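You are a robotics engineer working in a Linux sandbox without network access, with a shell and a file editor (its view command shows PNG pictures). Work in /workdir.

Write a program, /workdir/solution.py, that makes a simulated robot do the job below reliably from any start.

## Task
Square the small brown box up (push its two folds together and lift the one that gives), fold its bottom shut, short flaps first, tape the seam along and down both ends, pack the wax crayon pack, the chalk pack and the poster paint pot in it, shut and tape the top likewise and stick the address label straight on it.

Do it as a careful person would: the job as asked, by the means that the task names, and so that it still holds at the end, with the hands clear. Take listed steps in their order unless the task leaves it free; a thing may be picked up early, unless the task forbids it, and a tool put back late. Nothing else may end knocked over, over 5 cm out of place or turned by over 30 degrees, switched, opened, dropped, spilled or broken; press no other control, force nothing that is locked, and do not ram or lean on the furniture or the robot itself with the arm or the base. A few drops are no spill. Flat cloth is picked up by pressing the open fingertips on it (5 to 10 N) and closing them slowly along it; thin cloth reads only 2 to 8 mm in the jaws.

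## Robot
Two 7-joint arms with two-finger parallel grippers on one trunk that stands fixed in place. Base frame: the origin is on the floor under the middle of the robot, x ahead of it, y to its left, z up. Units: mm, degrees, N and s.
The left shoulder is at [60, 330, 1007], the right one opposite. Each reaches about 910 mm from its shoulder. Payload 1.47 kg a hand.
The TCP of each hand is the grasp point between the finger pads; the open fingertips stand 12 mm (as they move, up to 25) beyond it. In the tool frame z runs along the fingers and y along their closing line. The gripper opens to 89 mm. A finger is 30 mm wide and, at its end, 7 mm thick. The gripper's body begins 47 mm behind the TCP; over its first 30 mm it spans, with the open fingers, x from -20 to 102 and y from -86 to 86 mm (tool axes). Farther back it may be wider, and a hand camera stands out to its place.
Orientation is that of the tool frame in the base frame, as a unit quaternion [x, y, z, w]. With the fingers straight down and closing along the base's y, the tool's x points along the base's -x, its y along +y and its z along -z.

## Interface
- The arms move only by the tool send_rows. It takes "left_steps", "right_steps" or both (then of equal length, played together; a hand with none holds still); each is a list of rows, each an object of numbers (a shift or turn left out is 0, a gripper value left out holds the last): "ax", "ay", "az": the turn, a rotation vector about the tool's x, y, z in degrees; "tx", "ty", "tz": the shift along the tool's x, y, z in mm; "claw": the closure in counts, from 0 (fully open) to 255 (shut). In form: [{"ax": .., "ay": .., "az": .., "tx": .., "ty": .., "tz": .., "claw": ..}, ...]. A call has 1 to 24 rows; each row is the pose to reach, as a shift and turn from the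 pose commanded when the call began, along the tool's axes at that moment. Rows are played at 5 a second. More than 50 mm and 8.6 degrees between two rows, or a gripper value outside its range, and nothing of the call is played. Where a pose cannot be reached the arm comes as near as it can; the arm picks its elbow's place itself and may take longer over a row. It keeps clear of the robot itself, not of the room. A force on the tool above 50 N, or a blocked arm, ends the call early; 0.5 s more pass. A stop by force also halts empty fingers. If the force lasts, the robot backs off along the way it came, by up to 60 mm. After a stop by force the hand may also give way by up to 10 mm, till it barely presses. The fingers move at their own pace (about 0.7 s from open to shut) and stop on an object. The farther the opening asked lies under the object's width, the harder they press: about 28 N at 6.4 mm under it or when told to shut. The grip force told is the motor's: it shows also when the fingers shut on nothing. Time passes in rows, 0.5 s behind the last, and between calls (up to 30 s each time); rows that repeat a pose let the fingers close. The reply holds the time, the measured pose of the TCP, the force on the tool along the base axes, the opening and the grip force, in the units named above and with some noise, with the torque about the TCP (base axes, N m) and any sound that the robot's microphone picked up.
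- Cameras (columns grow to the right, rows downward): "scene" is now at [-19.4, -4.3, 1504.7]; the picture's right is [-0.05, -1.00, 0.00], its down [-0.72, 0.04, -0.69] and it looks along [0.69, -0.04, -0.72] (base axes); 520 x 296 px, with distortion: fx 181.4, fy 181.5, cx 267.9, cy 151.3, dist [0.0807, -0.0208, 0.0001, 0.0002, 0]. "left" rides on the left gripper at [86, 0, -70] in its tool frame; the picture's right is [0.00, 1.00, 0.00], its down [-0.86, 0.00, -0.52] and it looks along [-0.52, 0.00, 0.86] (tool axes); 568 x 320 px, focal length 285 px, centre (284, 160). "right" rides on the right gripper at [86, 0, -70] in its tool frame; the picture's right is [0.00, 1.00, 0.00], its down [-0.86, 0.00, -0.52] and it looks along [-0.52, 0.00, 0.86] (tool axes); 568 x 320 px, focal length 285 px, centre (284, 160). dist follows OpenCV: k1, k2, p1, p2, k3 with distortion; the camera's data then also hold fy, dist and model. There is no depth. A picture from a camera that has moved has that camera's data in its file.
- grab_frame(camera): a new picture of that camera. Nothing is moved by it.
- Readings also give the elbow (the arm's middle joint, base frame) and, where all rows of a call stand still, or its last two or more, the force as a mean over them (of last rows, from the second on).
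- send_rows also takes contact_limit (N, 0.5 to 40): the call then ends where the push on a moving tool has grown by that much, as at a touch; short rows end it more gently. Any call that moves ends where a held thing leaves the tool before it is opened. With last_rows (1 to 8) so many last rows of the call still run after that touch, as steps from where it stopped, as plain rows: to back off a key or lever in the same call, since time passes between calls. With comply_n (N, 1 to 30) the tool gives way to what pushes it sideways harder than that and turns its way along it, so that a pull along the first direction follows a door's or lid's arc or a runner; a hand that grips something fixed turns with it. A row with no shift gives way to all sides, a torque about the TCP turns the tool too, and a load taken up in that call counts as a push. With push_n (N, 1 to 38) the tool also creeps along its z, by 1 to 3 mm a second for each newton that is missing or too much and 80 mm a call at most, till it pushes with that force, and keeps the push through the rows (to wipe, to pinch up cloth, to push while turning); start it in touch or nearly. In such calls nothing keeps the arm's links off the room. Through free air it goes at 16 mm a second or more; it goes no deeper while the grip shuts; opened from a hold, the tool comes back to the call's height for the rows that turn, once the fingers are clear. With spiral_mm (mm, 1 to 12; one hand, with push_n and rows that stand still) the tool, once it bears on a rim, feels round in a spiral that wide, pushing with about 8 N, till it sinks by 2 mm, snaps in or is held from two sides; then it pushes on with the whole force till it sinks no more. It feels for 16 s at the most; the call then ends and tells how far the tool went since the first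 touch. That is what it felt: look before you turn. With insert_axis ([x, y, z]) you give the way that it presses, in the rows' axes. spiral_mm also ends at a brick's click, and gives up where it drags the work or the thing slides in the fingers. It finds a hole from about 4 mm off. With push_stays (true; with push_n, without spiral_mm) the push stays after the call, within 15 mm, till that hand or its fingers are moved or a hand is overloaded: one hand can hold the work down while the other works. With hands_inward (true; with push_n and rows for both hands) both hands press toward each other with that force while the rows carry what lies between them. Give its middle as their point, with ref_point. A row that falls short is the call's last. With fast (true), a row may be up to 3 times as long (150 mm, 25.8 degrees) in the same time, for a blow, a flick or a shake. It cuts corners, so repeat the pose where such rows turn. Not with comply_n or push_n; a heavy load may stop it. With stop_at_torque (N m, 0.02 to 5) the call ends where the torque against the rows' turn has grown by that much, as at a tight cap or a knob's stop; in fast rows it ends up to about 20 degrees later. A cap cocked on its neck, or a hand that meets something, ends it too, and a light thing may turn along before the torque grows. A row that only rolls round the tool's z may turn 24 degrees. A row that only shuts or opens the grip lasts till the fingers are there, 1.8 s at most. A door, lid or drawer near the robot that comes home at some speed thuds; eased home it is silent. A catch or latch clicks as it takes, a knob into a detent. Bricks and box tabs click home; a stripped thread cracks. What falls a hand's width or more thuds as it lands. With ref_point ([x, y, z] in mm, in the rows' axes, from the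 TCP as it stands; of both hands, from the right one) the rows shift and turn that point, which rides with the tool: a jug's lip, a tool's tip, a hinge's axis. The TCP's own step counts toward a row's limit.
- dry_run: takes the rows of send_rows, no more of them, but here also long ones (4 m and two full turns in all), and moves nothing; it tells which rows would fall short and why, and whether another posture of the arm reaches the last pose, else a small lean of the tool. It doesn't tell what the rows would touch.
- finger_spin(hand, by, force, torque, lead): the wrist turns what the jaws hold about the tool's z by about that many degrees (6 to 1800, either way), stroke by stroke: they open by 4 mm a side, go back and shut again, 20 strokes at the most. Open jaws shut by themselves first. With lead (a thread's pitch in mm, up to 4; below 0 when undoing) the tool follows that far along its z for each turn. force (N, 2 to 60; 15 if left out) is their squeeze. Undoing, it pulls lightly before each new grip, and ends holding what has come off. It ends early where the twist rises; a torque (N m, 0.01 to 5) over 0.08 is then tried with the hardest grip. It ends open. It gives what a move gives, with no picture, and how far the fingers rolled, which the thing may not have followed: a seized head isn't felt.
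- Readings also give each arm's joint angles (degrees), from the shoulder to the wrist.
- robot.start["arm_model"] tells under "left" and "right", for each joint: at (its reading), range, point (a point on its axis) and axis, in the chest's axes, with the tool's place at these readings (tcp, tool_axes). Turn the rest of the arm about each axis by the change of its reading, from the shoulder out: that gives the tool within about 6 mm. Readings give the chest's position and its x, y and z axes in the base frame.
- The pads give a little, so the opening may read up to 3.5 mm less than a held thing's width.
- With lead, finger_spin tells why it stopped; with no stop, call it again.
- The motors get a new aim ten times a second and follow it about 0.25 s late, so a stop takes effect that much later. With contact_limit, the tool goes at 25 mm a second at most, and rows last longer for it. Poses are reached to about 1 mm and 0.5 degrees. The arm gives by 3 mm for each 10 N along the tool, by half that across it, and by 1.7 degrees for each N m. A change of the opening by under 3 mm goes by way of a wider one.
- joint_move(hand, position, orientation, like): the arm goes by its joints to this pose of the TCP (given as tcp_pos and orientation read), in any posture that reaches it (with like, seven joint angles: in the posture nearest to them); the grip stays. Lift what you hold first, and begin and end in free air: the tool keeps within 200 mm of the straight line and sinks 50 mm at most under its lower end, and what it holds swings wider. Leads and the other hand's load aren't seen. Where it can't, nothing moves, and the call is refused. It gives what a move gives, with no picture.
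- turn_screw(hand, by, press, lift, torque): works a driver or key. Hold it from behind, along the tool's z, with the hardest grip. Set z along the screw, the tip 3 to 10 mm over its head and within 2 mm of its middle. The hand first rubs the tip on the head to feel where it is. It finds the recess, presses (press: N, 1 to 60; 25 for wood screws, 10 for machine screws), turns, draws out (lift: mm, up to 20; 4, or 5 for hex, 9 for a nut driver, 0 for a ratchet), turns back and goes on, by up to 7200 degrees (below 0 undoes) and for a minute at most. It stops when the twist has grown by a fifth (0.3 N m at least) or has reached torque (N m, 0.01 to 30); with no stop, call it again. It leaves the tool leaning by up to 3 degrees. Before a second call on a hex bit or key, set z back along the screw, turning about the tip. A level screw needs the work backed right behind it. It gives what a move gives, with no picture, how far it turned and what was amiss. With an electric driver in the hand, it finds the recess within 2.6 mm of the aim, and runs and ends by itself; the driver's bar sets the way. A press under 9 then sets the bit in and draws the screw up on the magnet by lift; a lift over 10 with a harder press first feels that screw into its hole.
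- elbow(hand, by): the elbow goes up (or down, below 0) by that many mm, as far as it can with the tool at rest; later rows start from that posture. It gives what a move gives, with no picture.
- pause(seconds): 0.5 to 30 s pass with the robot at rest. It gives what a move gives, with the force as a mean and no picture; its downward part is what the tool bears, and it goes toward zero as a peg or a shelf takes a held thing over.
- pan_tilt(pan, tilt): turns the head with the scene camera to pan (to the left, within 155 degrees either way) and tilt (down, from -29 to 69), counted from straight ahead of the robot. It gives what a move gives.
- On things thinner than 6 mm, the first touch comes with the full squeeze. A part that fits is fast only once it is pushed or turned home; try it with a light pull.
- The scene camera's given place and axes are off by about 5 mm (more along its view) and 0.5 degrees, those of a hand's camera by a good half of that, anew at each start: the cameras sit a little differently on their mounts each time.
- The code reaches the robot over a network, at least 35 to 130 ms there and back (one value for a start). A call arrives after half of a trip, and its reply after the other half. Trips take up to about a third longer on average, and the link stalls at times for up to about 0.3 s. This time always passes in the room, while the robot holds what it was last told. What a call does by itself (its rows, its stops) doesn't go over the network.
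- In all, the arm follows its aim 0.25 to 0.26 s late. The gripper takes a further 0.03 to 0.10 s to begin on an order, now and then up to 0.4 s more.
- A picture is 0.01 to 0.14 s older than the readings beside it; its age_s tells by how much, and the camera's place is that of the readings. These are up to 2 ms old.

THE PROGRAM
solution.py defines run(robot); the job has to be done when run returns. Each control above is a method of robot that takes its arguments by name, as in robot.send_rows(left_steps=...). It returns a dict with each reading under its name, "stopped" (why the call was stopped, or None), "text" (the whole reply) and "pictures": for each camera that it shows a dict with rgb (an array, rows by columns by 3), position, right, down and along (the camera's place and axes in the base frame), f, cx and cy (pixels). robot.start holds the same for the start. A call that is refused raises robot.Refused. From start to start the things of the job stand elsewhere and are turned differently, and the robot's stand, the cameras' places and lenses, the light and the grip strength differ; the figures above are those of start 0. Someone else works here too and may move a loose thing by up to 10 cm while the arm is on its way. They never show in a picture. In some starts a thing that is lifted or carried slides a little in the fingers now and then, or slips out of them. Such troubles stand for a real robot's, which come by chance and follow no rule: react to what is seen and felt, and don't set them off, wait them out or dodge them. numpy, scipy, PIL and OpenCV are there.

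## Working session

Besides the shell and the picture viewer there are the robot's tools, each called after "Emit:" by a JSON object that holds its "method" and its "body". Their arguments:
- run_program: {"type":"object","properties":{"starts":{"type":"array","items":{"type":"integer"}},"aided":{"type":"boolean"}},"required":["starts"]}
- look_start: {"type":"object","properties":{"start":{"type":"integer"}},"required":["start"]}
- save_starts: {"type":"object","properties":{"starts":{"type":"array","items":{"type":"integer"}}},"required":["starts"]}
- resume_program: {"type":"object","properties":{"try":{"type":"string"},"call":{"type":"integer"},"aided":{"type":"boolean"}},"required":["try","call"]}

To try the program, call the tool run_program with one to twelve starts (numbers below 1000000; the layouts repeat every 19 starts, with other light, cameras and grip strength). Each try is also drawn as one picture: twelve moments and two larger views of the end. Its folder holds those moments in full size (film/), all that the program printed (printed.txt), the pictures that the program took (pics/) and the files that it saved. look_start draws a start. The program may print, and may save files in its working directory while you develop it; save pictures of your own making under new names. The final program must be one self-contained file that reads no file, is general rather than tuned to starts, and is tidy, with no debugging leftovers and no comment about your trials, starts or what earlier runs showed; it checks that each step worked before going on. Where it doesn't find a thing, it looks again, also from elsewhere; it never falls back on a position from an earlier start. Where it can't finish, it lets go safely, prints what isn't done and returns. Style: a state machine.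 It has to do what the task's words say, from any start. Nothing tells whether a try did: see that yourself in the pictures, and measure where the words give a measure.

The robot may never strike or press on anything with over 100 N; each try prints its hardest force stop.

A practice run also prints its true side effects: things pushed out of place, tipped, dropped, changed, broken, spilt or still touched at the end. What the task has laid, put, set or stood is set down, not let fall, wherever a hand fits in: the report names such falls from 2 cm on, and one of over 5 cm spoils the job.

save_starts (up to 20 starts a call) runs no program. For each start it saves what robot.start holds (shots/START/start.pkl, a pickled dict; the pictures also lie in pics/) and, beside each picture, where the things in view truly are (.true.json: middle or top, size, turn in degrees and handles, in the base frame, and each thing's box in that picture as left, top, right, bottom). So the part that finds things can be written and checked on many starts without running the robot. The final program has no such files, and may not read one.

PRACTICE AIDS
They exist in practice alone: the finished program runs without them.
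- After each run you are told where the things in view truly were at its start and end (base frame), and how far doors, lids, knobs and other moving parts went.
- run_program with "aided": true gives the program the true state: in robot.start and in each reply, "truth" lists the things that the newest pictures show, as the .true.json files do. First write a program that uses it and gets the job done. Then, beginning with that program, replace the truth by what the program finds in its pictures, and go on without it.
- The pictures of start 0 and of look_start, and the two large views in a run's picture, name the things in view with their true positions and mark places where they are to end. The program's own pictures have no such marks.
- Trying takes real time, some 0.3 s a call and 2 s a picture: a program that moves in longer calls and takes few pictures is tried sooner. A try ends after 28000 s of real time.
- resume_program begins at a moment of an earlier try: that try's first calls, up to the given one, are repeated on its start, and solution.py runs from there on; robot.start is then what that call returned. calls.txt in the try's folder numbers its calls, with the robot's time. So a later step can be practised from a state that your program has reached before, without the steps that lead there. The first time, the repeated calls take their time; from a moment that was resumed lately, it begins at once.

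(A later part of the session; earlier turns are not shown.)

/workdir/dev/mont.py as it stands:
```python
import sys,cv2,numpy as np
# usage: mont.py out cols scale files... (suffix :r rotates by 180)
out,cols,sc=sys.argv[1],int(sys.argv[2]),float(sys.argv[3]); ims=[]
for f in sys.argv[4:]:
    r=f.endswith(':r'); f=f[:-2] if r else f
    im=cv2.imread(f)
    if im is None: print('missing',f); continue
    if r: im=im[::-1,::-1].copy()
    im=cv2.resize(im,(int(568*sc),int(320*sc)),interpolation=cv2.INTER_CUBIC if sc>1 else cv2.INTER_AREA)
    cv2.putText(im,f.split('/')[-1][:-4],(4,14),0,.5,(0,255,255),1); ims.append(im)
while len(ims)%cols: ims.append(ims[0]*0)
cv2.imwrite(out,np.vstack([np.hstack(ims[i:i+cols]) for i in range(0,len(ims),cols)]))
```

Emit:
{"method": "run_program", "body": {"starts": [191,194,195,196,199,200,201,203,204,205,207], "aided": false}}

```text
start 191: the program ran to its end; ended at 1070 s after 479 calls; force stops 0; side effects: none; picture: runs/081_start191/film.png
truly, at the start (base frame, mm): small brown box middle [656.0, -293.0, 734.0], turned -93.0 degrees; wax crayon pack middle [592.0, -68.0, 741.0], turned 75.0 degrees; small brown box inside top [612.0, -290.0, 810.0], turned -93.0 degrees; chalk pack middle [578.0, 50.0, 748.0], turned -8.0 degrees; poster paint pot middle [554.0, 138.0, 758.0], turned -7.0 degrees; address label middle [806.0, -21.0, 805.0], turned -72.0 degrees; small brown box front bottom flap middle [568.0, -288.0, 734.0], turned to 0.0 degrees (shut 90.0, open 0.0); small brown box left bottom flap middle [574.0, -253.0, 740.0], turned to 0.0 degrees (shut 90.0, open 0.0); small brown box back bottom flap middle [560.0, -438.0, 743.0], turned to 0.0 degrees (shut 90.0, open 0.0);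 small brown box left wall middle [658.0, -258.0, 740.0], turned to 2.0 degrees (shut 90.0, open 0.0); small brown box back wall middle [648.0, -443.0, 743.0], turned to 178.0 degrees (shut 90.0, open 0.0); small brown box left top flap middle [743.0, -262.0, 740.0], turned to 0.0 degrees (shut 90.0, open 0.0); small brown box front top flap middle [745.0, -298.0, 734.0], turned to 0.0 degrees (shut 90.0, open 0.0); small brown box back top flap middle [737.0, -447.0, 743.0], turned to 0.0 degrees (shut 90.0, open 0.0)
truly, at the end (base frame, mm): small brown box middle [667.0, -185.0, 784.0], turned -34.0 degrees; address label middle [650.0, -217.0, 837.0], turned -125.0 degrees; small brown box back top flap middle [599.0, -278.0, 835.0], turned to 89.9 degrees (shut 90.0, open 0.0); small brown box back wall middle [578.0, -310.0, 784.0], turned to 88.2 degrees (shut 90.0, open 0.0); label feeder middle [805.0, -21.0, 767.0], turned -73.0 degrees; small brown box right top flap middle [684.0, -288.0, 831.0], turned to 90.0 degrees (shut 90.0, open 0.0); small brown box left top flap middle [561.0, -208.0, 831.0], turned to 89.9 degrees (shut 90.0, open 0.0); small brown box front top flap middle [646.0, -217.0, 835.0], turned to 90.3 degrees (shut 90.0, open 0.0); small yellow t-shirt middle [731.0, 460.0, 737.0]; small brown box right wall middle [715.0, -310.0, 784.0], turned to 91.8 degrees (shut 90.0, open 0.0); small brown box left wall middle [530.0, -185.0, 784.0], turned to 91.8 degrees (shut 90.0, open 0.0); red tape gun middle [706.0, -668.0, 759.0], turned 11.0 degrees
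truly, parts that move: small brown box front bottom flap turns from 90 (shut) to 0 (open) degrees: 0 at the start, 0 to 90.3 on the way, 90 at the end; small brown box left bottom flap turns from 90 (shut) to 0 (open) degrees: 0 at the start, 0 to 97.1 on the way, 89.7 at the end; small brown box back bottom flap turns from 90 (shut) to 0 (open) degrees: 0 at the start, -1.9 to 90.3 on the way, 90 at the end; small brown box left wall turns from 90 (shut) to 0 (open) degrees: 2 at the start, 2 to 132.4 on the way, 91.8 at the end; small brown box back wall turns from 90 (shut) to 0 (open) degrees: 178 at the start, 47.6 to 178 on the way, 88.2 at the end; small brown box left top flap turns from 90 (shut) to 0 (open) degrees: 0 at the start, 0 to 97.7 on the way, 89.9 at the end; small brown box front top flap turns from 90 (shut) to 0 (open) degrees: 0 at the start, -28.6 to 90.3 on the way, 90.3 at the end; small brown box back top flap turns from 90 (shut) to 0 (open) degrees: 0 at the start, -25.3 to 90.3 on the way, 89.9 at the end

start 194: the program ran to its end; ended at 1139 s after 521 calls; force stops 0; side effects: none; picture: runs/081_start194/film.png
truly, at the start (base frame, mm): wax crayon pack middle [555.0, 53.0, 741.0], turned 116.0 degrees; small brown box inside top [605.0, -298.0, 810.0], turned -59.0 degrees; chalk pack middle [743.0, 209.0, 748.0], turned -41.0 degrees; poster paint pot middle [639.0, -38.0, 758.0], turned -5.0 degrees; address label middle [685.0, 70.0, 805.0], turned -91.0 degrees; small brown box left bottom flap middle [553.0, -289.0, 740.0], turned to 0.0 degrees (shut 90.0, open 0.0); small brown box front bottom flap middle [568.0, -321.0, 734.0], turned to 0.0 degrees (shut 90.0, open 0.0); small brown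 box left wall middle [626.0, -245.0, 740.0], turned to 2.0 degrees (shut 90.0, open 0.0); small brown box back bottom flap middle [645.0, -450.0, 743.0], turned to 0.0 degrees (shut 90.0, open 0.0); small brown box back wall middle [721.0, -404.0, 743.0], turned to 178.0 degrees (shut 90.0, open 0.0); small brown box left top flap middle [698.0, -201.0, 740.0], turned to 0.0 degrees (shut 90.0, open 0.0); small brown box front top flap middle [720.0, -229.0, 734.0], turned to 0.0 degrees (shut 90.0, open 0.0); small yellow t-shirt middle [731.0, 510.0, 737.0]; small brown box back top flap middle [797.0, -358.0, 743.0], turned to 0.0 degrees (shut 90.0, open 0.0); red tape gun middle [706.0, -617.0, 759.0], turned 0.0 degrees; folded yellow t-shirt middle [721.0, 867.0, 761.0], turned -89.0 degrees
truly, at the end (base frame, mm): small brown box middle [667.0, -185.0, 784.0], turned -34.0 degrees; address label middle [651.0, -221.0, 837.0], turned -124.0 degrees; label feeder middle [685.0, 70.0, 767.0], turned -91.0 degrees; small brown box back top flap middle [600.0, -279.0, 835.0], turned to 89.9 degrees (shut 90.0, open 0.0); small brown box back wall middle [579.0, -311.0, 784.0], turned to 88.9 degrees (shut 90.0, open 0.0); small brown box left top flap middle [561.0, -208.0, 831.0], turned to 89.9 degrees (shut 90.0, open 0.0); small brown box front top flap middle [646.0, -217.0, 835.0], turned to 90.2 degrees (shut 90.0, open 0.0); small brown box left wall middle [530.0, -186.0, 784.0], turned to 91.1 degrees (shut 90.0, open 0.0); small yellow t-shirt middle [731.0, 510.0, 737.0]; red tape gun middle [706.0, -617.0, 759.0], turned 0.0 degrees
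truly, parts that move: small brown box left bottom flap turns from 90 (shut) to 0 (open) degrees: 0 at the start, 0 to 98.2 on the way, 89.7 at the end; small brown box front bottom flap turns from 90 (shut) to 0 (open) degrees: 0 at the start, 0 to 90.3 on the way, 90 at the end; small brown box left wall turns from 90 (shut) to 0 (open) degrees: 2 at the start, 2 to 132.9 on the way, 91.1 at the end; small brown box back bottom flap turns from 90 (shut) to 0 (open) degrees: 0 at the start, -1.9 to 90.3 on the way, 90 at the end; small brown box back wall turns from 90 (shut) to 0 (open) degrees: 178 at the start, 47.1 to 178 on the way, 88.9 at the end; small brown box left top flap turns from 90 (shut) to 0 (open) degrees: 0 at the start, 0 to 97.8 on the way, 89.9 at the end; small brown box front top flap turns from 90 (shut) to 0 (open) degrees: 0 at the start, -28.9 to 90.3 on the way, 90.2 at the end; small brown box back top flap turns from 90 (shut) to 0 (open) degrees: 0 at the start, -26.2 to 90.3 on the way, 89.9 at the end

start 195: the program ran to its end; ended at 1015 s after 480 calls; force stops 0; side effects: none; picture: runs/081_start195/film.png
truly, at the start (base frame, mm): wax crayon pack middle [602.0, 27.0, 741.0], turned 25.0 degrees; small brown box inside top [676.0, -171.0, 810.0], turned -122.0 degrees; chalk pack middle [625.0, 203.0, 748.0], turned -165.0 degrees; poster paint pot middle [777.0, 191.0, 758.0], turned -68.0 degrees; address label middle [797.0, 54.0, 805.0], turned -80.0 degrees; small brown box back bottom flap middle [559.0, -275.0, 743.0], turned to 0.0 degrees (shut 90.0, open 0.0); small brown box right bottom flap middle [544.0, -307.0, 736.0], turned to -0.0 degrees (shut 90.0, open 0.0); small brown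 box back wall middle [635.0, -322.0, 743.0], turned to 178.0 degrees (shut 90.0, open 0.0); small brown box front bottom flap middle [638.0, -148.0, 734.0], turned to 0.0 degrees (shut 90.0, open 0.0); small brown box left bottom flap middle [660.0, -120.0, 740.0], turned to 0.0 degrees (shut 90.0, open 0.0)
truly, at the end (base frame, mm): small brown box middle [675.0, -174.0, 784.0], turned -37.0 degrees; chalk pack middle [584.0, -222.0, 779.0], turned -97.0 degrees; poster paint pot middle [602.0, 7.0, 754.0], turned 6.0 degrees; address label middle [797.0, 54.0, 805.0], turned -80.0 degrees; small brown box back top flap middle [576.0, -300.0, 873.0], turned to -9.6 degrees (shut 90.0, open 0.0); small brown box back wall middle [580.0, -295.0, 784.0], turned to 88.7 degrees (shut 90.0, open 0.0); small brown box right top flap middle [717.0, -302.0, 869.0], turned to -0.0 degrees (shut 90.0, open 0.0); small brown box left top flap middle [545.0, -173.0, 868.0], turned to 13.3 degrees (shut 90.0, open 0.0); red tape gun middle [683.0, -532.0, 759.0], turned 21.0 degrees; small brown box right wall middle [717.0, -302.0, 784.0], turned to 91.3 degrees (shut 90.0, open 0.0); small brown box front top flap middle [679.0, -169.0, 873.0], turned to -9.5 degrees (shut 90.0, open 0.0); small yellow t-shirt middle [731.0, 560.0, 737.0]; small brown box left wall middle [538.0, -168.0, 784.0], turned to 91.3 degrees (shut 90.0, open 0.0); small brown box right bottom flap middle [687.0, -278.0, 738.0], turned to 89.8 degrees (shut 90.0, open 0.0)
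truly, parts that move: small brown box back bottom flap turns from 90 (shut) to 0 (open) degrees: 0 at the start, -2.1 to 90.3 on the way, 90.1 at the end; small brown box right bottom flap turns from 90 (shut) to 0 (open) degrees: -0 at the start, -0 to 96.3 on the way, 89.8 at the end; small brown box back wall turns from 90 (shut) to 0 (open) degrees: 178 at the start, 46.9 to 178 on the way, 88.7 at the end; small brown box front bottom flap turns from 90 (shut) to 0 (open) degrees: 0 at the start, 0 to 90.3 on the way, 90.1 at the end; small brown box left bottom flap turns from 90 (shut) to 0 (open) degrees: 0 at the start, 0 to 99.6 on the way, 89.8 at the end; small brown box back top flap turns from 90 (shut) to 0 (open) degrees: 0 at the start, -25.6 to 4.3 on the way, -9.6 at the end; small brown box left wall turns from 90 (shut) to 0 (open) degrees: 2 at the start, 2 to 133.1 on the way, 91.3 at the end; small brown box front top flap turns from 90 (shut) to 0 (open) degrees: 0 at the start, -26.2 to 2 on the way, -9.5 at the end
set_down: the left hand lost its load
pack: the right hand lost its load
fetch: the poster paint pot is no longer where it was
fetch: the poster paint pot is no longer where it was
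fetch: the poster paint pot is no longer where it was
fetch: the poster paint pot is no longer where it was
fetch: the poster paint pot is no longer where it was
Not done: pack the poster paint pot; shut and tape the top; stick the label on

start 196: the program ran to its end; ended at 1198 s after 559 calls; force stops 0; side effects: none; picture: runs/081_start196/film.png
truly, at the start (base frame, mm): small brown box middle [650.0, -237.0, 734.0], turned -88.0 degrees; wax crayon pack middle [640.0, 20.0, 741.0], turned -79.0 degrees; small brown box inside top [605.0, -238.0, 810.0], turned -88.0 degrees; chalk pack middle [605.0, 132.0, 748.0], turned -140.0 degrees; poster paint pot middle [592.0, 230.0, 758.0], turned -124.0 degrees; address label middle [803.0, 42.0, 805.0], turned -78.0 degrees; small brown box front bottom flap middle [561.0, -240.0, 734.0], turned to 0.0 degrees (shut 90.0, open 0.0); small brown box back bottom flap middle [566.0, -390.0, 743.0], turned to 0.0 degrees (shut 90.0, open 0.0); small brown box left bottom flap middle [564.0, -205.0, 740.0], turned to 0.0 degrees (shut 90.0, open 0.0); small brown box back wall middle [655.0, -387.0, 743.0], turned to 178.0 degrees (shut 90.0, open 0.0); small brown box left wall middle [649.0, -202.0, 740.0], turned to 2.0 degrees (shut 90.0, open 0.0); small brown box left top flap middle [734.0, -199.0, 740.0], turned to 0.0 degrees (shut 90.0, open 0.0); small brown box front top flap middle [739.0, -234.0, 734.0], turned to 0.0 degrees (shut 90.0, open 0.0); small brown box back top flap middle [744.0, -384.0, 743.0], turned to 0.0 degrees (shut 90.0, open 0.0)
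truly, at the end (base frame, mm): small brown box middle [674.0, -163.0, 784.0], turned -33.0 degrees; address label middle [654.0, -195.0, 837.0], turned -124.0 degrees; label feeder middle [800.0, 43.0, 767.0], turned -79.0 degrees; small brown box back top flap middle [607.0, -257.0, 835.0], turned to 89.9 degrees (shut 90.0, open 0.0); small brown box back wall middle [586.0, -289.0, 784.0], turned to 88.6 degrees (shut 90.0, open 0.0); small brown box left top flap middle [568.0, -187.0, 831.0], turned to 89.9 degrees (shut 90.0, open 0.0); small brown box front top flap middle [653.0, -195.0, 835.0], turned to 90.3 degrees (shut 90.0, open 0.0); small brown box left wall middle [536.0, -165.0, 784.0], turned to 91.4 degrees (shut 90.0, open 0.0); small brown box right wall middle [723.0, -288.0, 784.0], turned to 91.4 degrees (shut 90.0, open 0.0)
truly, parts that move: small brown box front bottom flap turns from 90 (shut) to 0 (open) degrees: 0 at the start, 0 to 90.3 on the way, 90 at the end; small brown box back bottom flap turns from 90 (shut) to 0 (open) degrees: 0 at the start, -2 to 90.3 on the way, 90 at the end; small brown box left bottom flap turns from 90 (shut) to 0 (open) degrees: 0 at the start, 0 to 99.1 on the way, 89.7 at the end; small brown box back wall turns from 90 (shut) to 0 (open) degrees: 178 at the start, 46.5 to 178 on the way, 88.6 at the end; small brown box left wall turns from 90 (shut) to 0 (open) degrees: 2 at the start, 2 to 133.5 on the way, 91.4 at the end; small brown box left top flap turns from 90 (shut) to 0 (open) degrees: 0 at the start, 0 to 97.7 on the way, 89.9 at the end; small brown box front top flap turns from 90 (shut) to 0 (open) degrees: 0 at the start, -28 to 90.3 on the way, 90.3 at the end; small brown box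 back top flap turns from 90 (shut) to 0 (open) degrees: 0 at the start, -24.5 to 90.3 on the way, 89.9 at the end
fetch: the wax crayon pack is no longer where it was

start 199: the program ran to its end; ended at 1170 s after 544 calls; force stops 0; side effects: none; picture: runs/081_start199/film.png
truly, at the start (base frame, mm): wax crayon pack middle [599.0, -77.0, 741.0], turned -131.0 degrees; small brown box inside top [599.0, -285.0, 810.0], turned -103.0 degrees; chalk pack middle [576.0, 17.0, 748.0], turned -90.0 degrees; poster paint pot middle [671.0, 133.0, 758.0], turned 75.0 degrees; address label middle [847.0, -72.0, 805.0], turned -122.0 degrees; small brown box back bottom flap middle [522.0, -421.0, 743.0], turned to 0.0 degrees (shut 90.0, open 0.0); small brown box front bottom flap middle [556.0, -275.0, 734.0], turned to 0.0 degrees (shut 90.0, open 0.0); small brown box left bottom flap middle [568.0, -242.0, 740.0], turned to 0.0 degrees (shut 90.0, open 0.0); small brown box back wall middle [608.0, -441.0, 743.0], turned to 178.0 degrees (shut 90.0, open 0.0); small brown box left wall middle [651.0, -261.0, 740.0], turned to 2.0 degrees (shut 90.0, open 0.0); small brown box back top flap middle [695.0, -462.0, 743.0], turned to 0.0 degrees (shut 90.0, open 0.0); small brown box front top flap middle [729.0, -316.0, 734.0], turned to 0.0 degrees (shut 90.0, open 0.0); small brown box left top flap middle [734.0, -281.0, 740.0], turned to 0.0 degrees (shut 90.0, open 0.0)
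truly, at the end (base frame, mm): small brown box middle [673.0, -193.0, 784.0], turned -36.0 degrees; address label middle [653.0, -223.0, 837.0], turned -126.0 degrees; small brown box back top flap middle [602.0, -284.0, 835.0], turned to 89.9 degrees (shut 90.0, open 0.0); small brown box back wall middle [580.0, -315.0, 784.0], turned to 88.9 degrees (shut 90.0, open 0.0); small brown box right top flap middle [687.0, -297.0, 831.0], turned to 90.0 degrees (shut 90.0, open 0.0); small brown box left top flap middle [567.0, -211.0, 831.0], turned to 89.9 degrees (shut 90.0, open 0.0); small brown box front top flap middle [651.0, -224.0, 835.0], turned to 90.3 degrees (shut 90.0, open 0.0); small yellow t-shirt middle [731.0, 460.0, 737.0]; label feeder middle [846.0, -72.0, 767.0], turned -123.0 degrees; small brown box right wall middle [717.0, -320.0, 784.0], turned to 91.1 degrees (shut 90.0, open 0.0); small brown box left wall middle [536.0, -188.0, 784.0], turned to 91.1 degrees (shut 90.0, open 0.0)
truly, parts that move: small brown box back bottom flap turns from 90 (shut) to 0 (open) degrees: 0 at the start, -1.9 to 90.3 on the way, 90 at the end; small brown box front bottom flap turns from 90 (shut) to 0 (open) degrees: 0 at the start, 0 to 90.3 on the way, 90 at the end; small brown box left bottom flap turns from 90 (shut) to 0 (open) degrees: 0 at the start, 0 to 99.3 on the way, 89.7 at the end; small brown box back wall turns from 90 (shut) to 0 (open) degrees: 178 at the start, 47.3 to 178 on the way, 88.9 at the end; small brown box left wall turns from 90 (shut) to 0 (open) degrees: 2 at the start, 2 to 132.7 on the way, 91.1 at the end; small brown box back top flap turns from 90 (shut) to 0 (open) degrees: 0 at the start, -24.9 to 90.3 on the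 way, 89.9 at the end; small brown box front top flap turns from 90 (shut) to 0 (open) degrees: 0 at the start, -28.1 to 90.3 on the way, 90.3 at the end; small brown box left top flap turns from 90 (shut) to 0 (open) degrees: 0 at the start, 0 to 99.1 on the way, 89.9 at the end

start 200: the program ran to its end; ended at 1068 s after 508 calls; force stops 0; side effects: none; picture: runs/081_start200/film.png
truly, at the start (base frame, mm): small brown box middle [673.0, -185.0, 734.0], turned -90.0 degrees; wax crayon pack middle [663.0, 132.0, 741.0], turned -177.0 degrees; small brown box inside top [628.0, -185.0, 810.0], turned -90.0 degrees; chalk pack middle [573.0, 219.0, 748.0], turned -21.0 degrees; poster paint pot middle [577.0, 93.0, 758.0], turned -10.0 degrees; address label middle [803.0, 40.0, 805.0], turned -90.0 degrees; small brown box back bottom flap middle [584.0, -335.0, 743.0], turned to 0.0 degrees (shut 90.0, open 0.0); small brown box back wall middle [673.0, -335.0, 743.0], turned to 178.0 degrees (shut 90.0, open 0.0); small brown box front bottom flap middle [584.0, -185.0, 734.0], turned to 0.0 degrees (shut 90.0, open 0.0); small brown box left bottom flap middle [588.0, -150.0, 740.0], turned to 0.0 degrees (shut 90.0, open 0.0); small brown box left wall middle [673.0, -150.0, 740.0], turned to 2.0 degrees (shut 90.0, open 0.0); small brown box back top flap middle [762.0, -335.0, 743.0], turned to 0.0 degrees (shut 90.0, open 0.0); small brown box front top flap middle [762.0, -185.0, 734.0], turned to 0.0 degrees (shut 90.0, open 0.0); small brown box left top flap middle [758.0, -150.0, 740.0], turned to 0.0 degrees (shut 90.0, open 0.0); red tape gun middle [707.0, -551.0, 759.0], turned 10.0 degrees; label feeder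 middle [804.0, 40.0, 767.0], turned -90.0 degrees
truly, at the end (base frame, mm): small brown box middle [665.0, -160.0, 784.0], turned -34.0 degrees; address label middle [648.0, -192.0, 837.0], turned -125.0 degrees; label feeder middle [802.0, 40.0, 767.0], turned -90.0 degrees; small brown box back top flap middle [598.0, -254.0, 835.0], turned to 89.9 degrees (shut 90.0, open 0.0); small brown box back wall middle [576.0, -285.0, 784.0], turned to 88.8 degrees (shut 90.0, open 0.0); small brown box left top flap middle [559.0, -182.0, 831.0], turned to 89.9 degrees (shut 90.0, open 0.0); small brown box front top flap middle [644.0, -191.0, 835.0], turned to 90.3 degrees (shut 90.0, open 0.0); small brown box left wall middle [528.0, -160.0, 784.0], turned to 91.2 degrees (shut 90.0, open 0.0); red tape gun middle [709.0, -553.0, 759.0], turned 10.0 degrees; small brown box right wall middle [713.0, -285.0, 784.0], turned to 91.2 degrees (shut 90.0, open 0.0)
truly, parts that move: small brown box back bottom flap turns from 90 (shut) to 0 (open) degrees: 0 at the start, -1.9 to 90.3 on the way, 90 at the end; small brown box back wall turns from 90 (shut) to 0 (open) degrees: 178 at the start, 47.5 to 178 on the way, 88.8 at the end; small brown box front bottom flap turns from 90 (shut) to 0 (open) degrees: 0 at the start, -0.3 to 90.3 on the way, 90 at the end; small brown box left bottom flap turns from 90 (shut) to 0 (open) degrees: 0 at the start, 0 to 96.7 on the way, 89.7 at the end; small brown box left wall turns from 90 (shut) to 0 (open) degrees: 2 at the start, 2 to 132.5 on the way, 91.2 at the end; small brown box back top flap turns from 90 (shut) to 0 (open) degrees: 0 at the start, -25.5 to 90.3 on the way, 89.9 at the end; small brown box front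 top flap turns from 90 (shut) to 0 (open) degrees: 0 at the start, -27.6 to 90.3 on the way, 90.3 at the end; small brown box left top flap turns from 90 (shut) to 0 (open) degrees: 0 at the start, 0 to 98.5 on the way, 89.9 at the end

start 201: the program ran to its end; ended at 1028 s after 473 calls; force stops 0; side effects: none; picture: runs/081_start201/film.png
truly, at the start (base frame, mm): wax crayon pack middle [596.0, -10.0, 741.0], turned -16.0 degrees; small brown box inside top [585.0, -286.0, 810.0], turned -90.0 degrees; chalk pack middle [814.0, 188.0, 748.0], turned 86.0 degrees; poster paint pot middle [598.0, 110.0, 758.0], turned 116.0 degrees; address label middle [784.0, 43.0, 805.0], turned -103.0 degrees; small yellow t-shirt middle [731.0, 510.0, 737.0]; small brown box left bottom flap middle [545.0, -251.0, 740.0], turned to 0.0 degrees (shut 90.0, open 0.0); small brown box front bottom flap middle [541.0, -286.0, 734.0], turned to 0.0 degrees (shut 90.0, open 0.0); small brown box back bottom flap middle [541.0, -436.0, 743.0], turned to 0.0 degrees (shut 90.0, open 0.0); small brown box left wall middle [630.0, -251.0, 740.0], turned to 2.0 degrees (shut 90.0, open 0.0); folded yellow t-shirt middle [721.0, 867.0, 761.0], turned -89.0 degrees; folded yellow t-shirt middle [720.0, 870.0, 740.0], turned -91.0 degrees
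truly, at the end (base frame, mm): small brown box middle [661.0, -182.0, 784.0], turned -34.0 degrees; address label middle [643.0, -217.0, 837.0], turned -123.0 degrees; label feeder middle [782.0, 44.0, 767.0], turned -102.0 degrees; small brown box back top flap middle [594.0, -276.0, 835.0], turned to 89.9 degrees (shut 90.0, open 0.0); small brown box back wall middle [573.0, -308.0, 784.0], turned to 88.8 degrees (shut 90.0, open 0.0); small brown box left top flap middle [555.0, -205.0, 831.0], turned to 90.0 degrees (shut 90.0, open 0.0); small brown box front top flap middle [640.0, -214.0, 835.0], turned to 90.3 degrees (shut 90.0, open 0.0); small brown box left wall middle [524.0, -183.0, 784.0], turned to 91.2 degrees (shut 90.0, open 0.0); small yellow t-shirt middle [731.0, 510.0, 737.0]; red tape gun middle [709.0, -623.0, 759.0], turned 6.0 degrees
truly, parts that move: small brown box left bottom flap turns from 90 (shut) to 0 (open) degrees: 0 at the start, 0 to 96.8 on the way, 89.7 at the end; small brown box front bottom flap turns from 90 (shut) to 0 (open) degrees: 0 at the start, 0 to 90.3 on the way, 90 at the end; small brown box back bottom flap turns from 90 (shut) to 0 (open) degrees: 0 at the start, -1.9 to 90.3 on the way, 90 at the end; small brown box left wall turns from 90 (shut) to 0 (open) degrees: 2 at the start, 2 to 132.5 on the way, 91.2 at the end; small brown box back wall turns from 90 (shut) to 0 (open) degrees: 178 at the start, 47.5 to 178 on the way, 88.8 at the end; small brown box back top flap turns from 90 (shut) to 0 (open) degrees: 0 at the start, -25.9 to 90.3 on the way, 89.9 at the end; small brown box front top flap turns from 90 (shut) to 0 (open) degrees: 0 at the start, -25.6 to 90.3 on the way, 90.3 at the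 end; small brown box left top flap turns from 90 (shut) to 0 (open) degrees: 0 at the start, 0 to 97.3 on the way, 90 at the end

start 203: the program ran to its end; ended at 1195 s after 545 calls; force stops 0; side effects: none; picture: runs/081_start203/film.png
truly, at the start (base frame, mm): small brown box middle [660.0, -201.0, 734.0], turned -88.0 degrees; wax crayon pack middle [671.0, -2.0, 741.0], turned 104.0 degrees; small brown box inside top [615.0, -203.0, 810.0], turned -88.0 degrees; chalk pack middle [711.0, 86.0, 748.0], turned -102.0 degrees; poster paint pot middle [874.0, 241.0, 758.0], turned -100.0 degrees; address label middle [845.0, 47.0, 805.0], turned -102.0 degrees; small brown box back bottom flap middle [577.0, -355.0, 743.0], turned to 0.0 degrees (shut 90.0, open 0.0); small brown box back wall middle [666.0, -351.0, 743.0], turned to 178.0 degrees (shut 90.0, open 0.0); small brown box front bottom flap middle [571.0, -205.0, 734.0], turned to 0.0 degrees (shut 90.0, open 0.0); small brown box left bottom flap middle [574.0, -170.0, 740.0], turned to 0.0 degrees (shut 90.0, open 0.0); small brown box back top flap middle [755.0, -348.0, 743.0], turned to 0.0 degrees (shut 90.0, open 0.0); small brown box left wall middle [659.0, -166.0, 740.0], turned to 2.0 degrees (shut 90.0, open 0.0); small brown box front top flap middle [749.0, -198.0, 734.0], turned to 0.0 degrees (shut 90.0, open 0.0); red tape gun middle [731.0, -536.0, 759.0], turned 9.0 degrees; small brown box left top flap middle [743.0, -163.0, 740.0], turned to 0.0 degrees (shut 90.0, open 0.0)
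truly, at the end (base frame, mm): small brown box middle [689.0, -161.0, 784.0], turned -35.0 degrees; address label middle [670.0, -195.0, 837.0], turned -125.0 degrees; label feeder middle [845.0, 47.0, 767.0], turned -102.0 degrees; small brown box back top flap middle [622.0, -255.0, 835.0], turned to 89.9 degrees (shut 90.0, open 0.0); small brown box back wall middle [600.0, -286.0, 784.0], turned to 89.8 degrees (shut 90.0, open 0.0); small brown box left top flap middle [584.0, -182.0, 831.0], turned to 89.9 degrees (shut 90.0, open 0.0); small brown box left wall middle [553.0, -160.0, 784.0], turned to 90.2 degrees (shut 90.0, open 0.0); small brown box front top flap middle [667.0, -192.0, 835.0], turned to 90.3 degrees (shut 90.0, open 0.0); red tape gun middle [731.0, -535.0, 759.0], turned 9.0 degrees; small brown box right wall middle [736.0, -288.0, 784.0], turned to 90.2 degrees (shut 90.0, open 0.0)
truly, parts that move: small brown box back bottom flap turns from 90 (shut) to 0 (open) degrees: 0 at the start, -2.4 to 90.3 on the way, 90 at the end; small brown box back wall turns from 90 (shut) to 0 (open) degrees: 178 at the start, 47.7 to 178 on the way, 89.8 at the end; small brown box front bottom flap turns from 90 (shut) to 0 (open) degrees: 0 at the start, 0 to 90.3 on the way, 90 at the end; small brown box left bottom flap turns from 90 (shut) to 0 (open) degrees: 0 at the start, 0 to 98.4 on the way, 89.7 at the end; small brown box back top flap turns from 90 (shut) to 0 (open) degrees: 0 at the start, -24.6 to 90.3 on the way, 89.9 at the end; small brown box left wall turns from 90 (shut) to 0 (open) degrees: 2 at the start, 2 to 132.3 on the way, 90.2 at the end; small brown box front top flap turns from 90 (shut) to 0 (open) degrees: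 0 at the start, -26.2 to 90.3 on the way, 90.3 at the end; small brown box left top flap turns from 90 (shut) to 0 (open) degrees: 0 at the start, 0 to 98.5 on the way, 89.9 at the end
set_down: a pose was out of reach

start 204: the program ran to its end; ended at 1198 s after 580 calls; force stops 0; side effects: none; picture: runs/081_start204/film.png
truly, at the start (base frame, mm): small brown box middle [608.0, -261.0, 734.0], turned -81.0 degrees; wax crayon pack middle [569.0, -52.0, 741.0], turned 108.0 degrees; small brown box inside top [564.0, -268.0, 810.0], turned -81.0 degrees; chalk pack middle [553.0, 38.0, 748.0], turned 103.0 degrees; poster paint pot middle [732.0, 137.0, 758.0], turned 39.0 degrees; address label middle [711.0, -1.0, 805.0], turned -94.0 degrees; small brown box left bottom flap middle [518.0, -240.0, 740.0], turned to 0.0 degrees (shut 90.0, open 0.0); small brown box front bottom flap middle [520.0, -275.0, 734.0], turned to 0.0 degrees (shut 90.0, open 0.0); label feeder middle [712.0, -1.0, 767.0], turned -94.0 degrees; small brown box left wall middle [602.0, -226.0, 740.0], turned to 2.0 degrees (shut 90.0, open 0.0); small brown box back bottom flap middle [545.0, -423.0, 743.0], turned to 0.0 degrees (shut 90.0, open 0.0); small brown box back wall middle [632.0, -409.0, 743.0], turned to 178.0 degrees (shut 90.0, open 0.0); small brown box left top flap middle [686.0, -212.0, 740.0], turned to 0.0 degrees (shut 90.0, open 0.0); small brown box front top flap middle [696.0, -246.0, 734.0], turned to 0.0 degrees (shut 90.0, open 0.0)
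truly, at the end (base frame, mm): small brown box middle [668.0, -181.0, 784.0], turned -34.0 degrees; address label middle [652.0, -215.0, 837.0], turned -124.0 degrees; label feeder middle [710.0, 0.0, 767.0], turned -94.0 degrees; small brown box back top flap middle [599.0, -274.0, 835.0], turned to 89.9 degrees (shut 90.0, open 0.0); small brown box back wall middle [577.0, -305.0, 784.0], turned to 88.1 degrees (shut 90.0, open 0.0); small brown box left top flap middle [561.0, -203.0, 831.0], turned to 89.9 degrees (shut 90.0, open 0.0); small brown box front top flap middle [646.0, -213.0, 835.0], turned to 90.3 degrees (shut 90.0, open 0.0); small brown box left wall middle [530.0, -180.0, 784.0], turned to 91.9 degrees (shut 90.0, open 0.0); red tape gun middle [691.0, -607.0, 759.0], turned 0.0 degrees; small yellow t-shirt middle [731.0, 510.0, 737.0]
truly, parts that move: small brown box left bottom flap turns from 90 (shut) to 0 (open) degrees: 0 at the start, 0 to 97 on the way, 89.7 at the end; small brown box front bottom flap turns from 90 (shut) to 0 (open) degrees: 0 at the start, 0 to 90.3 on the way, 90 at the end; small brown box left wall turns from 90 (shut) to 0 (open) degrees: 2 at the start, 2 to 132.8 on the way, 91.9 at the end; small brown box back bottom flap turns from 90 (shut) to 0 (open) degrees: 0 at the start, -2 to 90.3 on the way, 90 at the end; small brown box back wall turns from 90 (shut) to 0 (open) degrees: 178 at the start, 47.2 to 178 on the way, 88.1 at the end; small brown box left top flap turns from 90 (shut) to 0 (open) degrees: 0 at the start, 0 to 99.3 on the way, 89.9 at the end; small brown box front top flap turns from 90 (shut) to 0 (open) degrees: 0 at the start, -26 to 90.3 on the way, 90.3 at the end; small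 brown box back top flap turns from 90 (shut) to 0 (open) degrees: 0 at the start, -26 to 90.3 on the way, 89.9 at the end
fetch: the right hand lost its load

start 205: the program ran to its end; ended at 1157 s after 540 calls; force stops 0; side effects: none; picture: runs/081_start205/film.png
truly, at the start (base frame, mm): small brown box middle [661.0, -113.0, 734.0], turned -86.0 degrees; wax crayon pack middle [584.0, 279.0, 741.0], turned -85.0 degrees; small brown box inside top [616.0, -116.0, 810.0], turned -86.0 degrees; chalk pack middle [609.0, 133.0, 748.0], turned 157.0 degrees; poster paint pot middle [708.0, 299.0, 758.0], turned -108.0 degrees; address label middle [796.0, 143.0, 805.0], turned -79.0 degrees; small brown box left bottom flap middle [574.0, -83.0, 740.0], turned to 0.0 degrees (shut 90.0, open 0.0); small brown box front bottom flap middle [572.0, -119.0, 734.0], turned to 0.0 degrees (shut 90.0, open 0.0); small brown box back bottom flap middle [582.0, -268.0, 743.0], turned to 0.0 degrees (shut 90.0, open 0.0); small brown box left wall middle [659.0, -78.0, 740.0], turned to 2.0 degrees (shut 90.0, open 0.0)
truly, at the end (base frame, mm): small brown box middle [662.0, -115.0, 784.0], turned -35.0 degrees; address label middle [646.0, -148.0, 837.0], turned -126.0 degrees; label feeder middle [796.0, 143.0, 767.0], turned -79.0 degrees; small brown box left top flap middle [557.0, -135.0, 831.0], turned to 89.9 degrees (shut 90.0, open 0.0); small brown box front top flap middle [640.0, -146.0, 835.0], turned to 90.3 degrees (shut 90.0, open 0.0); small brown box left wall middle [526.0, -113.0, 784.0], turned to 90.3 degrees (shut 90.0, open 0.0); small brown box back top flap middle [594.0, -209.0, 835.0], turned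 to 89.9 degrees (shut 90.0, open 0.0); small brown box back wall middle [572.0, -240.0, 784.0], turned to 89.7 degrees (shut 90.0, open 0.0); red tape gun middle [739.0, -446.0, 759.0], turned 14.0 degrees
truly, parts that move: small brown box left bottom flap turns from 90 (shut) to 0 (open) degrees: 0 at the start, 0 to 98.2 on the way, 89.7 at the end; small brown box front bottom flap turns from 90 (shut) to 0 (open) degrees: 0 at the start, 0 to 90.3 on the way, 90 at the end; small brown box back bottom flap turns from 90 (shut) to 0 (open) degrees: 0 at the start, -2.1 to 90.3 on the way, 90 at the end; small brown box left wall turns from 90 (shut) to 0 (open) degrees: 2 at the start, 2 to 132.9 on the way, 90.3 at the end; small brown box back wall turns from 90 (shut) to 0 (open) degrees: 178 at the start, 47.1 to 178 on the way, 89.7 at the end; small brown box left top flap turns from 90 (shut) to 0 (open) degrees: 0 at the start, 0 to 98.9 on the way, 89.9 at the end; small brown box back top flap turns from 90 (shut) to 0 (open) degrees: 0 at the start, -28 to 90.3 on the way, 89.9 at the end; small brown box front top flap turns from 90 (shut) to 0 (open) degrees: 0 at the start, -25 to 90.3 on the way, 90.3 at the end

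start 207: the program ran to its end; ended at 1203 s after 551 calls; force stops 0; side effects: none; picture: runs/081_start207/film.png
truly, at the start (base frame, mm): small brown box middle [617.0, -324.0, 734.0], turned -89.0 degrees; wax crayon pack middle [626.0, -103.0, 741.0], turned -88.0 degrees; small brown box inside top [572.0, -325.0, 810.0], turned -89.0 degrees; chalk pack middle [595.0, -4.0, 748.0], turned 179.0 degrees; poster paint pot middle [692.0, 190.0, 758.0], turned -85.0 degrees; address label middle [842.0, -54.0, 805.0], turned -101.0 degrees; small brown box left bottom flap middle [531.0, -291.0, 740.0], turned to 0.0 degrees (shut 90.0, open 0.0); small brown box front bottom flap middle [528.0, -326.0, 734.0], turned to 0.0 degrees (shut 90.0, open 0.0); small brown box back bottom flap middle [531.0, -476.0, 743.0], turned to 0.0 degrees (shut 90.0, open 0.0); small brown box left wall middle [616.0, -289.0, 740.0], turned to 2.0 degrees (shut 90.0, open 0.0); small brown box back wall middle [620.0, -474.0, 743.0], turned to 178.0 degrees (shut 90.0, open 0.0); small brown box left top flap middle [701.0, -287.0, 740.0], turned to 0.0 degrees (shut 90.0, open 0.0); small brown box front top flap middle [705.0, -322.0, 734.0], turned to 0.0 degrees (shut 90.0, open 0.0); small brown box back top flap middle [709.0, -472.0, 743.0], turned to 0.0 degrees (shut 90.0, open 0.0)
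truly, at the end (base frame, mm): small brown box middle [670.0, -208.0, 784.0], turned -35.0 degrees; address label middle [650.0, -242.0, 837.0], turned -126.0 degrees; small brown box back top flap middle [601.0, -300.0, 835.0], turned to 89.9 degrees (shut 90.0, open 0.0); small brown box back wall middle [579.0, -331.0, 784.0], turned to 88.7 degrees (shut 90.0, open 0.0); small brown box left top flap middle [563.0, -228.0, 831.0], turned to 89.9 degrees (shut 90.0, open 0.0); small brown box front top flap middle [648.0, -239.0, 835.0], turned to 90.3 degrees (shut 90.0, open 0.0); label feeder middle [842.0, -54.0, 767.0], turned -102.0 degrees; small yellow t-shirt middle [731.0, 460.0, 737.0]; small brown box left wall middle [533.0, -205.0, 784.0], turned to 91.3 degrees (shut 90.0, open 0.0); small brown box right wall middle [716.0, -334.0, 784.0], turned to 91.3 degrees (shut 90.0, open 0.0); red tape gun middle [687.0, -659.0, 759.0], turned 10.0 degrees
truly, parts that move: small brown box left bottom flap turns from 90 (shut) to 0 (open) degrees: 0 at the start, 0 to 98.9 on the way, 89.7 at the end; small brown box front bottom flap turns from 90 (shut) to 0 (open) degrees: 0 at the start, 0 to 90.3 on the way, 90 at the end; small brown box back bottom flap turns from 90 (shut) to 0 (open) degrees: 0 at the start, -2 to 90.3 on the way, 90 at the end; small brown box left wall turns from 90 (shut) to 0 (open) degrees: 2 at the start, 2 to 132.2 on the way, 91.3 at the end; small brown box back wall turns from 90 (shut) to 0 (open) degrees: 178 at the start, 47.8 to 178 on the way, 88.7 at the end; small brown box left top flap turns from 90 (shut) to 0 (open) degrees: 0 at the start, 0 to 98.7 on the way, 89.9 at the end; small brown box front top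 flap turns from 90 (shut) to 0 (open) degrees: 0 at the start, -26.9 to 90.3 on the way, 90.3 at the end; small brown box back top flap turns from 90 (shut) to 0 (open) degrees: 0 at the start, -23.9 to 90.3 on the way, 89.9 at the end
take_gun: the gun slid in the fingers
```

```bash
cd /workdir && cp -r src src_081 && cp solution.py dev/solution_081.py && ls runs/081_start195 runs/081_start195/pics | tail -50 && tail -60 runs/081_start195/calls.txt | cut -c1-140
```

```text
424_right.json
424_right.png
430_right.json
430_right.png
431_left.json
431_left.png
433_left.json
433_left.png
438_left.json
438_left.png
447_right.json
447_right.png
453_right.json
453_right.png
454_left.json
454_left.png
456_left.json
456_left.png
460_left.json
460_left.png
470_right.json
470_right.png
476_right.json
476_right.png
477_left.json
477_left.png
479_left.json
479_left.png
483_left.json
483_left.png
493_right.json
493_right.png
499_right.json
499_right.png
500_left.json
500_left.png
502_left.json
502_left.png
506_left.json
506_left.png
515_right.json
515_right.png
522_right.json
522_right.png
523_left.json
523_left.png
525_left.json
525_left.png
529_left.json
529_left.png
421 909.6 s send_rows
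422 910.5 s joint_move
423 913.3 s send_rows
424 913.5 s grab_frame
425 913.6 s grab_frame
426 915.6 s send_rows
427 915.7 s grab_frame
428 918.0 s send_rows
429 918.3 s dry_run
430 923.8 s send_rows
431 923.9 s grab_frame
432 925.2 s send_rows
433 926.7 s joint_move
434 927.5 s send_rows
435 931.5 s send_rows
436 934.4 s joint_move
437 935.2 s send_rows
438 940.7 s send_rows
439 941.9 s send_rows
440 942.1 s grab_frame
441 943.7 s send_rows
442 944.5 s joint_move
443 948.5 s send_rows
444 949.4 s joint_move
445 952.2 s send_rows
446 952.3 s grab_frame
447 952.5 s grab_frame
448 954.3 s send_rows
449 954.4 s grab_frame
450 957.3 s send_rows
451 957.8 s dry_run
452 963.9 s send_rows
453 964.1 s grab_frame
454 965.5 s send_rows
455 967.1 s joint_move
456 968.7 s send_rows
457 973.0 s send_rows
458 975.8 s joint_move
459 976.7 s send_rows
460 982.1 s send_rows
461 983.3 s send_rows
462 983.5 s grab_frame
463 985.1 s send_rows
464 986.0 s joint_move
465 990.0 s send_rows
466 990.9 s joint_move
467 993.7 s send_rows
468 993.8 s grab_frame
469 993.9 s grab_frame
470 995.9 s send_rows
471 996.0 s grab_frame
472 998.2 s send_rows
473 998.6 s dry_run
474 1003.9 s send_rows
475 1004.0 s grab_frame
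476 1005.4 s send_rows
477 1006.8 s joint_move
478 1007.7 s send_rows
479 1011.9 s send_rows
480 1014.8 s joint_move
```

View /workdir/runs/081_start195/film.png

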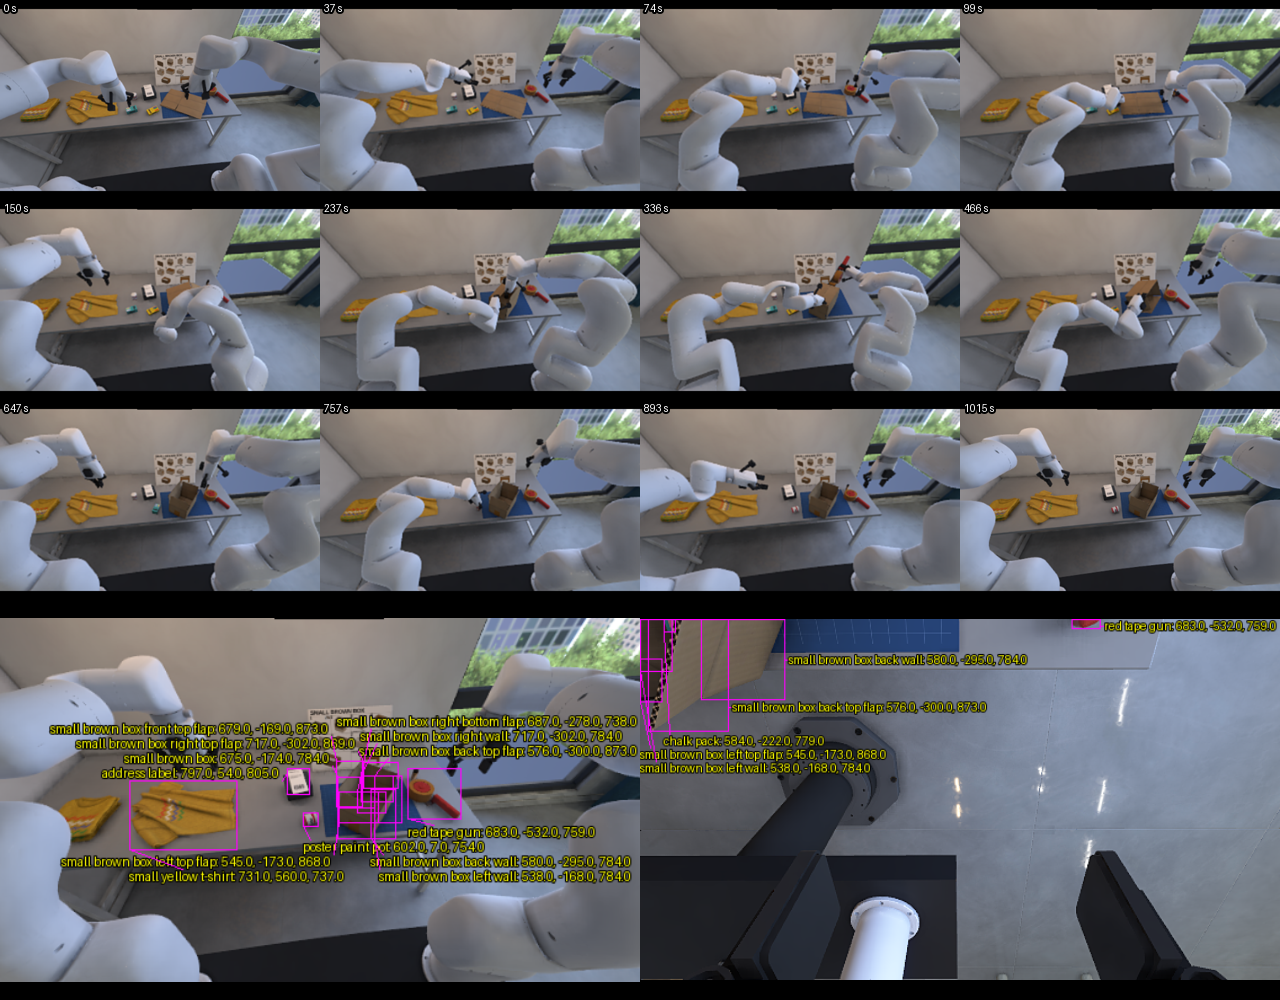

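```bash
cd /workdir && P=runs/081_start195/pics; dev/py dev/mont.py m.png 2 1.2 $P/523_left.png $P/525_left.png $P/529_left.png $P/506_left.png; cat $P/529_left.json; cat dev/eye.py
```

```text
{"position": [561.6, 134.5, 923.2], "right": [-0.9474, -0.3199, 0.0075], "down": [-0.2842, 0.8304, -0.4793], "along": [0.1471, -0.4562, -0.8777], "f": 284.9, "cx": 284.0, "cy": 160.0, "age_s": 0.028}import sys,glob,pickle,types,time,numpy as np,cv2
from scipy.spatial.transform import Rotation as Rot
src=''.join(open(f).read() for f in sorted(glob.glob('/workdir/src/[a-d]_*.py')))
M=types.ModuleType('sol'); sys.modules['sol']=M; exec(compile(src,'sol','exec'),M.__dict__)
np.set_printoptions(precision=1,suppress=True,linewidth=190)
X,Y,Z=M.X,M.Y,M.Z
def load(eyes,f):
    d=pickle.load(open(f[:-4]+'.pkl','rb')); R=d['readings']
    hands=[(M.Pose(np.array(R[h+'_tcp_pos']),Rot.from_quat(R[h+'_orientation']).as_matrix()),R[h+'_gripper_width']) for h in M.HANDS]
    v=M.View({**d['cam'],'rgb':cv2.imread(f[:-4]+'.png')[:,:,::-1]},eyes.mounts[M.HANDS.index(d['hand'])],hands)
    v.truth=d['truth']; v.file=f; v.d=d; return v
def views(eyes,run,pat): return [load(eyes,f) for f in sorted(glob.glob(f'/workdir/runs/{run}/v*_{pat}.png'))]
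def merged(vs):
    T={}
    for v in vs: T.update(v.truth)
    return T
def mem(v): return eval(v.d['memory'],{**M.__dict__,'array':np.array})
def t_tube(T):
    t=T['small brown box']; th=[T[n]['now'] for n in ('small brown box right wall','small brown box left wall') if n in T]+[180-T[n]['now'] for n in('small brown box back wall',) if n in T]
    return M.Tube(M.at_height(np.array(t['centre'])-112*M.heading(t['yaw']),732),t['yaw']+90,th[0] if th else 2)
def t_gun(T):
    t=T['red tape gun']; return M.Gun(M.at_height(np.array(t['centre'])+M.turn(Z,t['yaw'])@[143.5,-50,0],759),t['yaw'])
def t_thing(T,n):
    t=T[n]; return M.Thing(n,M.at_height(t['centre'],t['foot_top_z'][0]+(n==M.LABEL)),M.wrap(t['yaw']+90,180),M.SIZES[n])
def t_box(T,prior):
    t=T['small brown box']; a=t['yaw']+90; pre='small brown box '
    th=[T[pre+n]['now'] for n in('right wall','left wall') if pre+n in T]+[180-T[pre+n]['now'] for n in('back wall',) if pre+n in T]
    s=1 if prior.bottom_up else -1; shear=s*(th[0]-90) if th else prior.shear
    names=dict(far='right',near='left',left='back' if s>0 else 'front',right='front' if s>0 else 'back')
    flaps={k:T.get(pre+v+(' bottom flap' if s>0 else ' top flap'),{'now':prior.flaps[k]})['now'] for k,v in names.items()}
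    return M.Box(M.at_height(np.array(t['centre'])+s*M.HALF_WIDTH*M.heading(a+shear),732),a,prior.bottom_up,shear,flaps)
def draw(v,things,sc=2,crop=None):
    im=cv2.imread(v.file[:-4]+'.png'); im=np.clip(im*(110/im.mean()),0,255).astype(np.uint8); im[np.isnan(v.rgb[...,0])]//=2
    im=cv2.resize(im,None,fx=sc,fy=sc,interpolation=cv2.INTER_CUBIC); allp=[]
    for t in things:
        sh=t.shape(); o,seen,px,cl=v.edges(sh,2); P=v.project(o.points(sh)); allp.append(P)
        for p,s,c in zip(P,seen,cl): cv2.circle(im,tuple(np.int32((p+.5)*sc*4)),5,(0,255,0) if c>.35 else (0,0,255) if s else (255,255,0),-1,cv2.LINE_AA,2)
    if crop:
        c=(np.median(np.vstack(allp),axis=0)*sc).astype(int) if crop is True else np.int32(np.array(crop)*sc); x=np.clip(c[0]-284,0,im.shape[1]-568); y=np.clip(c[1]-200,0,im.shape[0]-400); im=im[y:y+400,x:x+568].copy()
    cv2.putText(im,v.file.split('runs/')[-1][:-4],(4,14),0,.45,(0,255,255)); return im
def sheet(ims,cols):
    ims=list(ims)
    while len(ims)%cols: ims.append(ims[0]*0)
    cv2.imwrite('/workdir/m.png',np.vstack([np.hstack(ims[i:i+cols]) for i in range(0,len(ims),cols)]))
class Dims:
    def __init__(s,L,spread): s.L=L; s.L0=list(L); s.SPREAD=spread
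    def varied(s,*d): s.L[:]=[a+b for a,b in zip(s.L0,d)]; return s
    def shape(s): return []
RUNS=[r.split('/')[-1] for r in sorted(glob.glob('/workdir/runs/04*_start*')) if len(glob.glob(r+'/v*_survey_?.png'))>=6]
import os
def calibrated(run):
    e=M.Eyes(); f=f'/workdir/runs/{run}/mounts.npy'
    if os.path.exists(f): e.mounts[:]=np.load(f); return e
    vs=views(e,run,'survey_?'); e.find(vs[:2],M.Thing(M.MAT,np.array([680,-300,730.]),0,M.SIZES[M.MAT]),(60,170),(0,)); mat=e.last[1]
    e.find(vs[:2],M.Tube(mat.top+187*Y,0),(70,70),range(-40,41,5)); e.fit(vs,[mat,e.last[1]],True); np.save(f,e.mounts); return e
```

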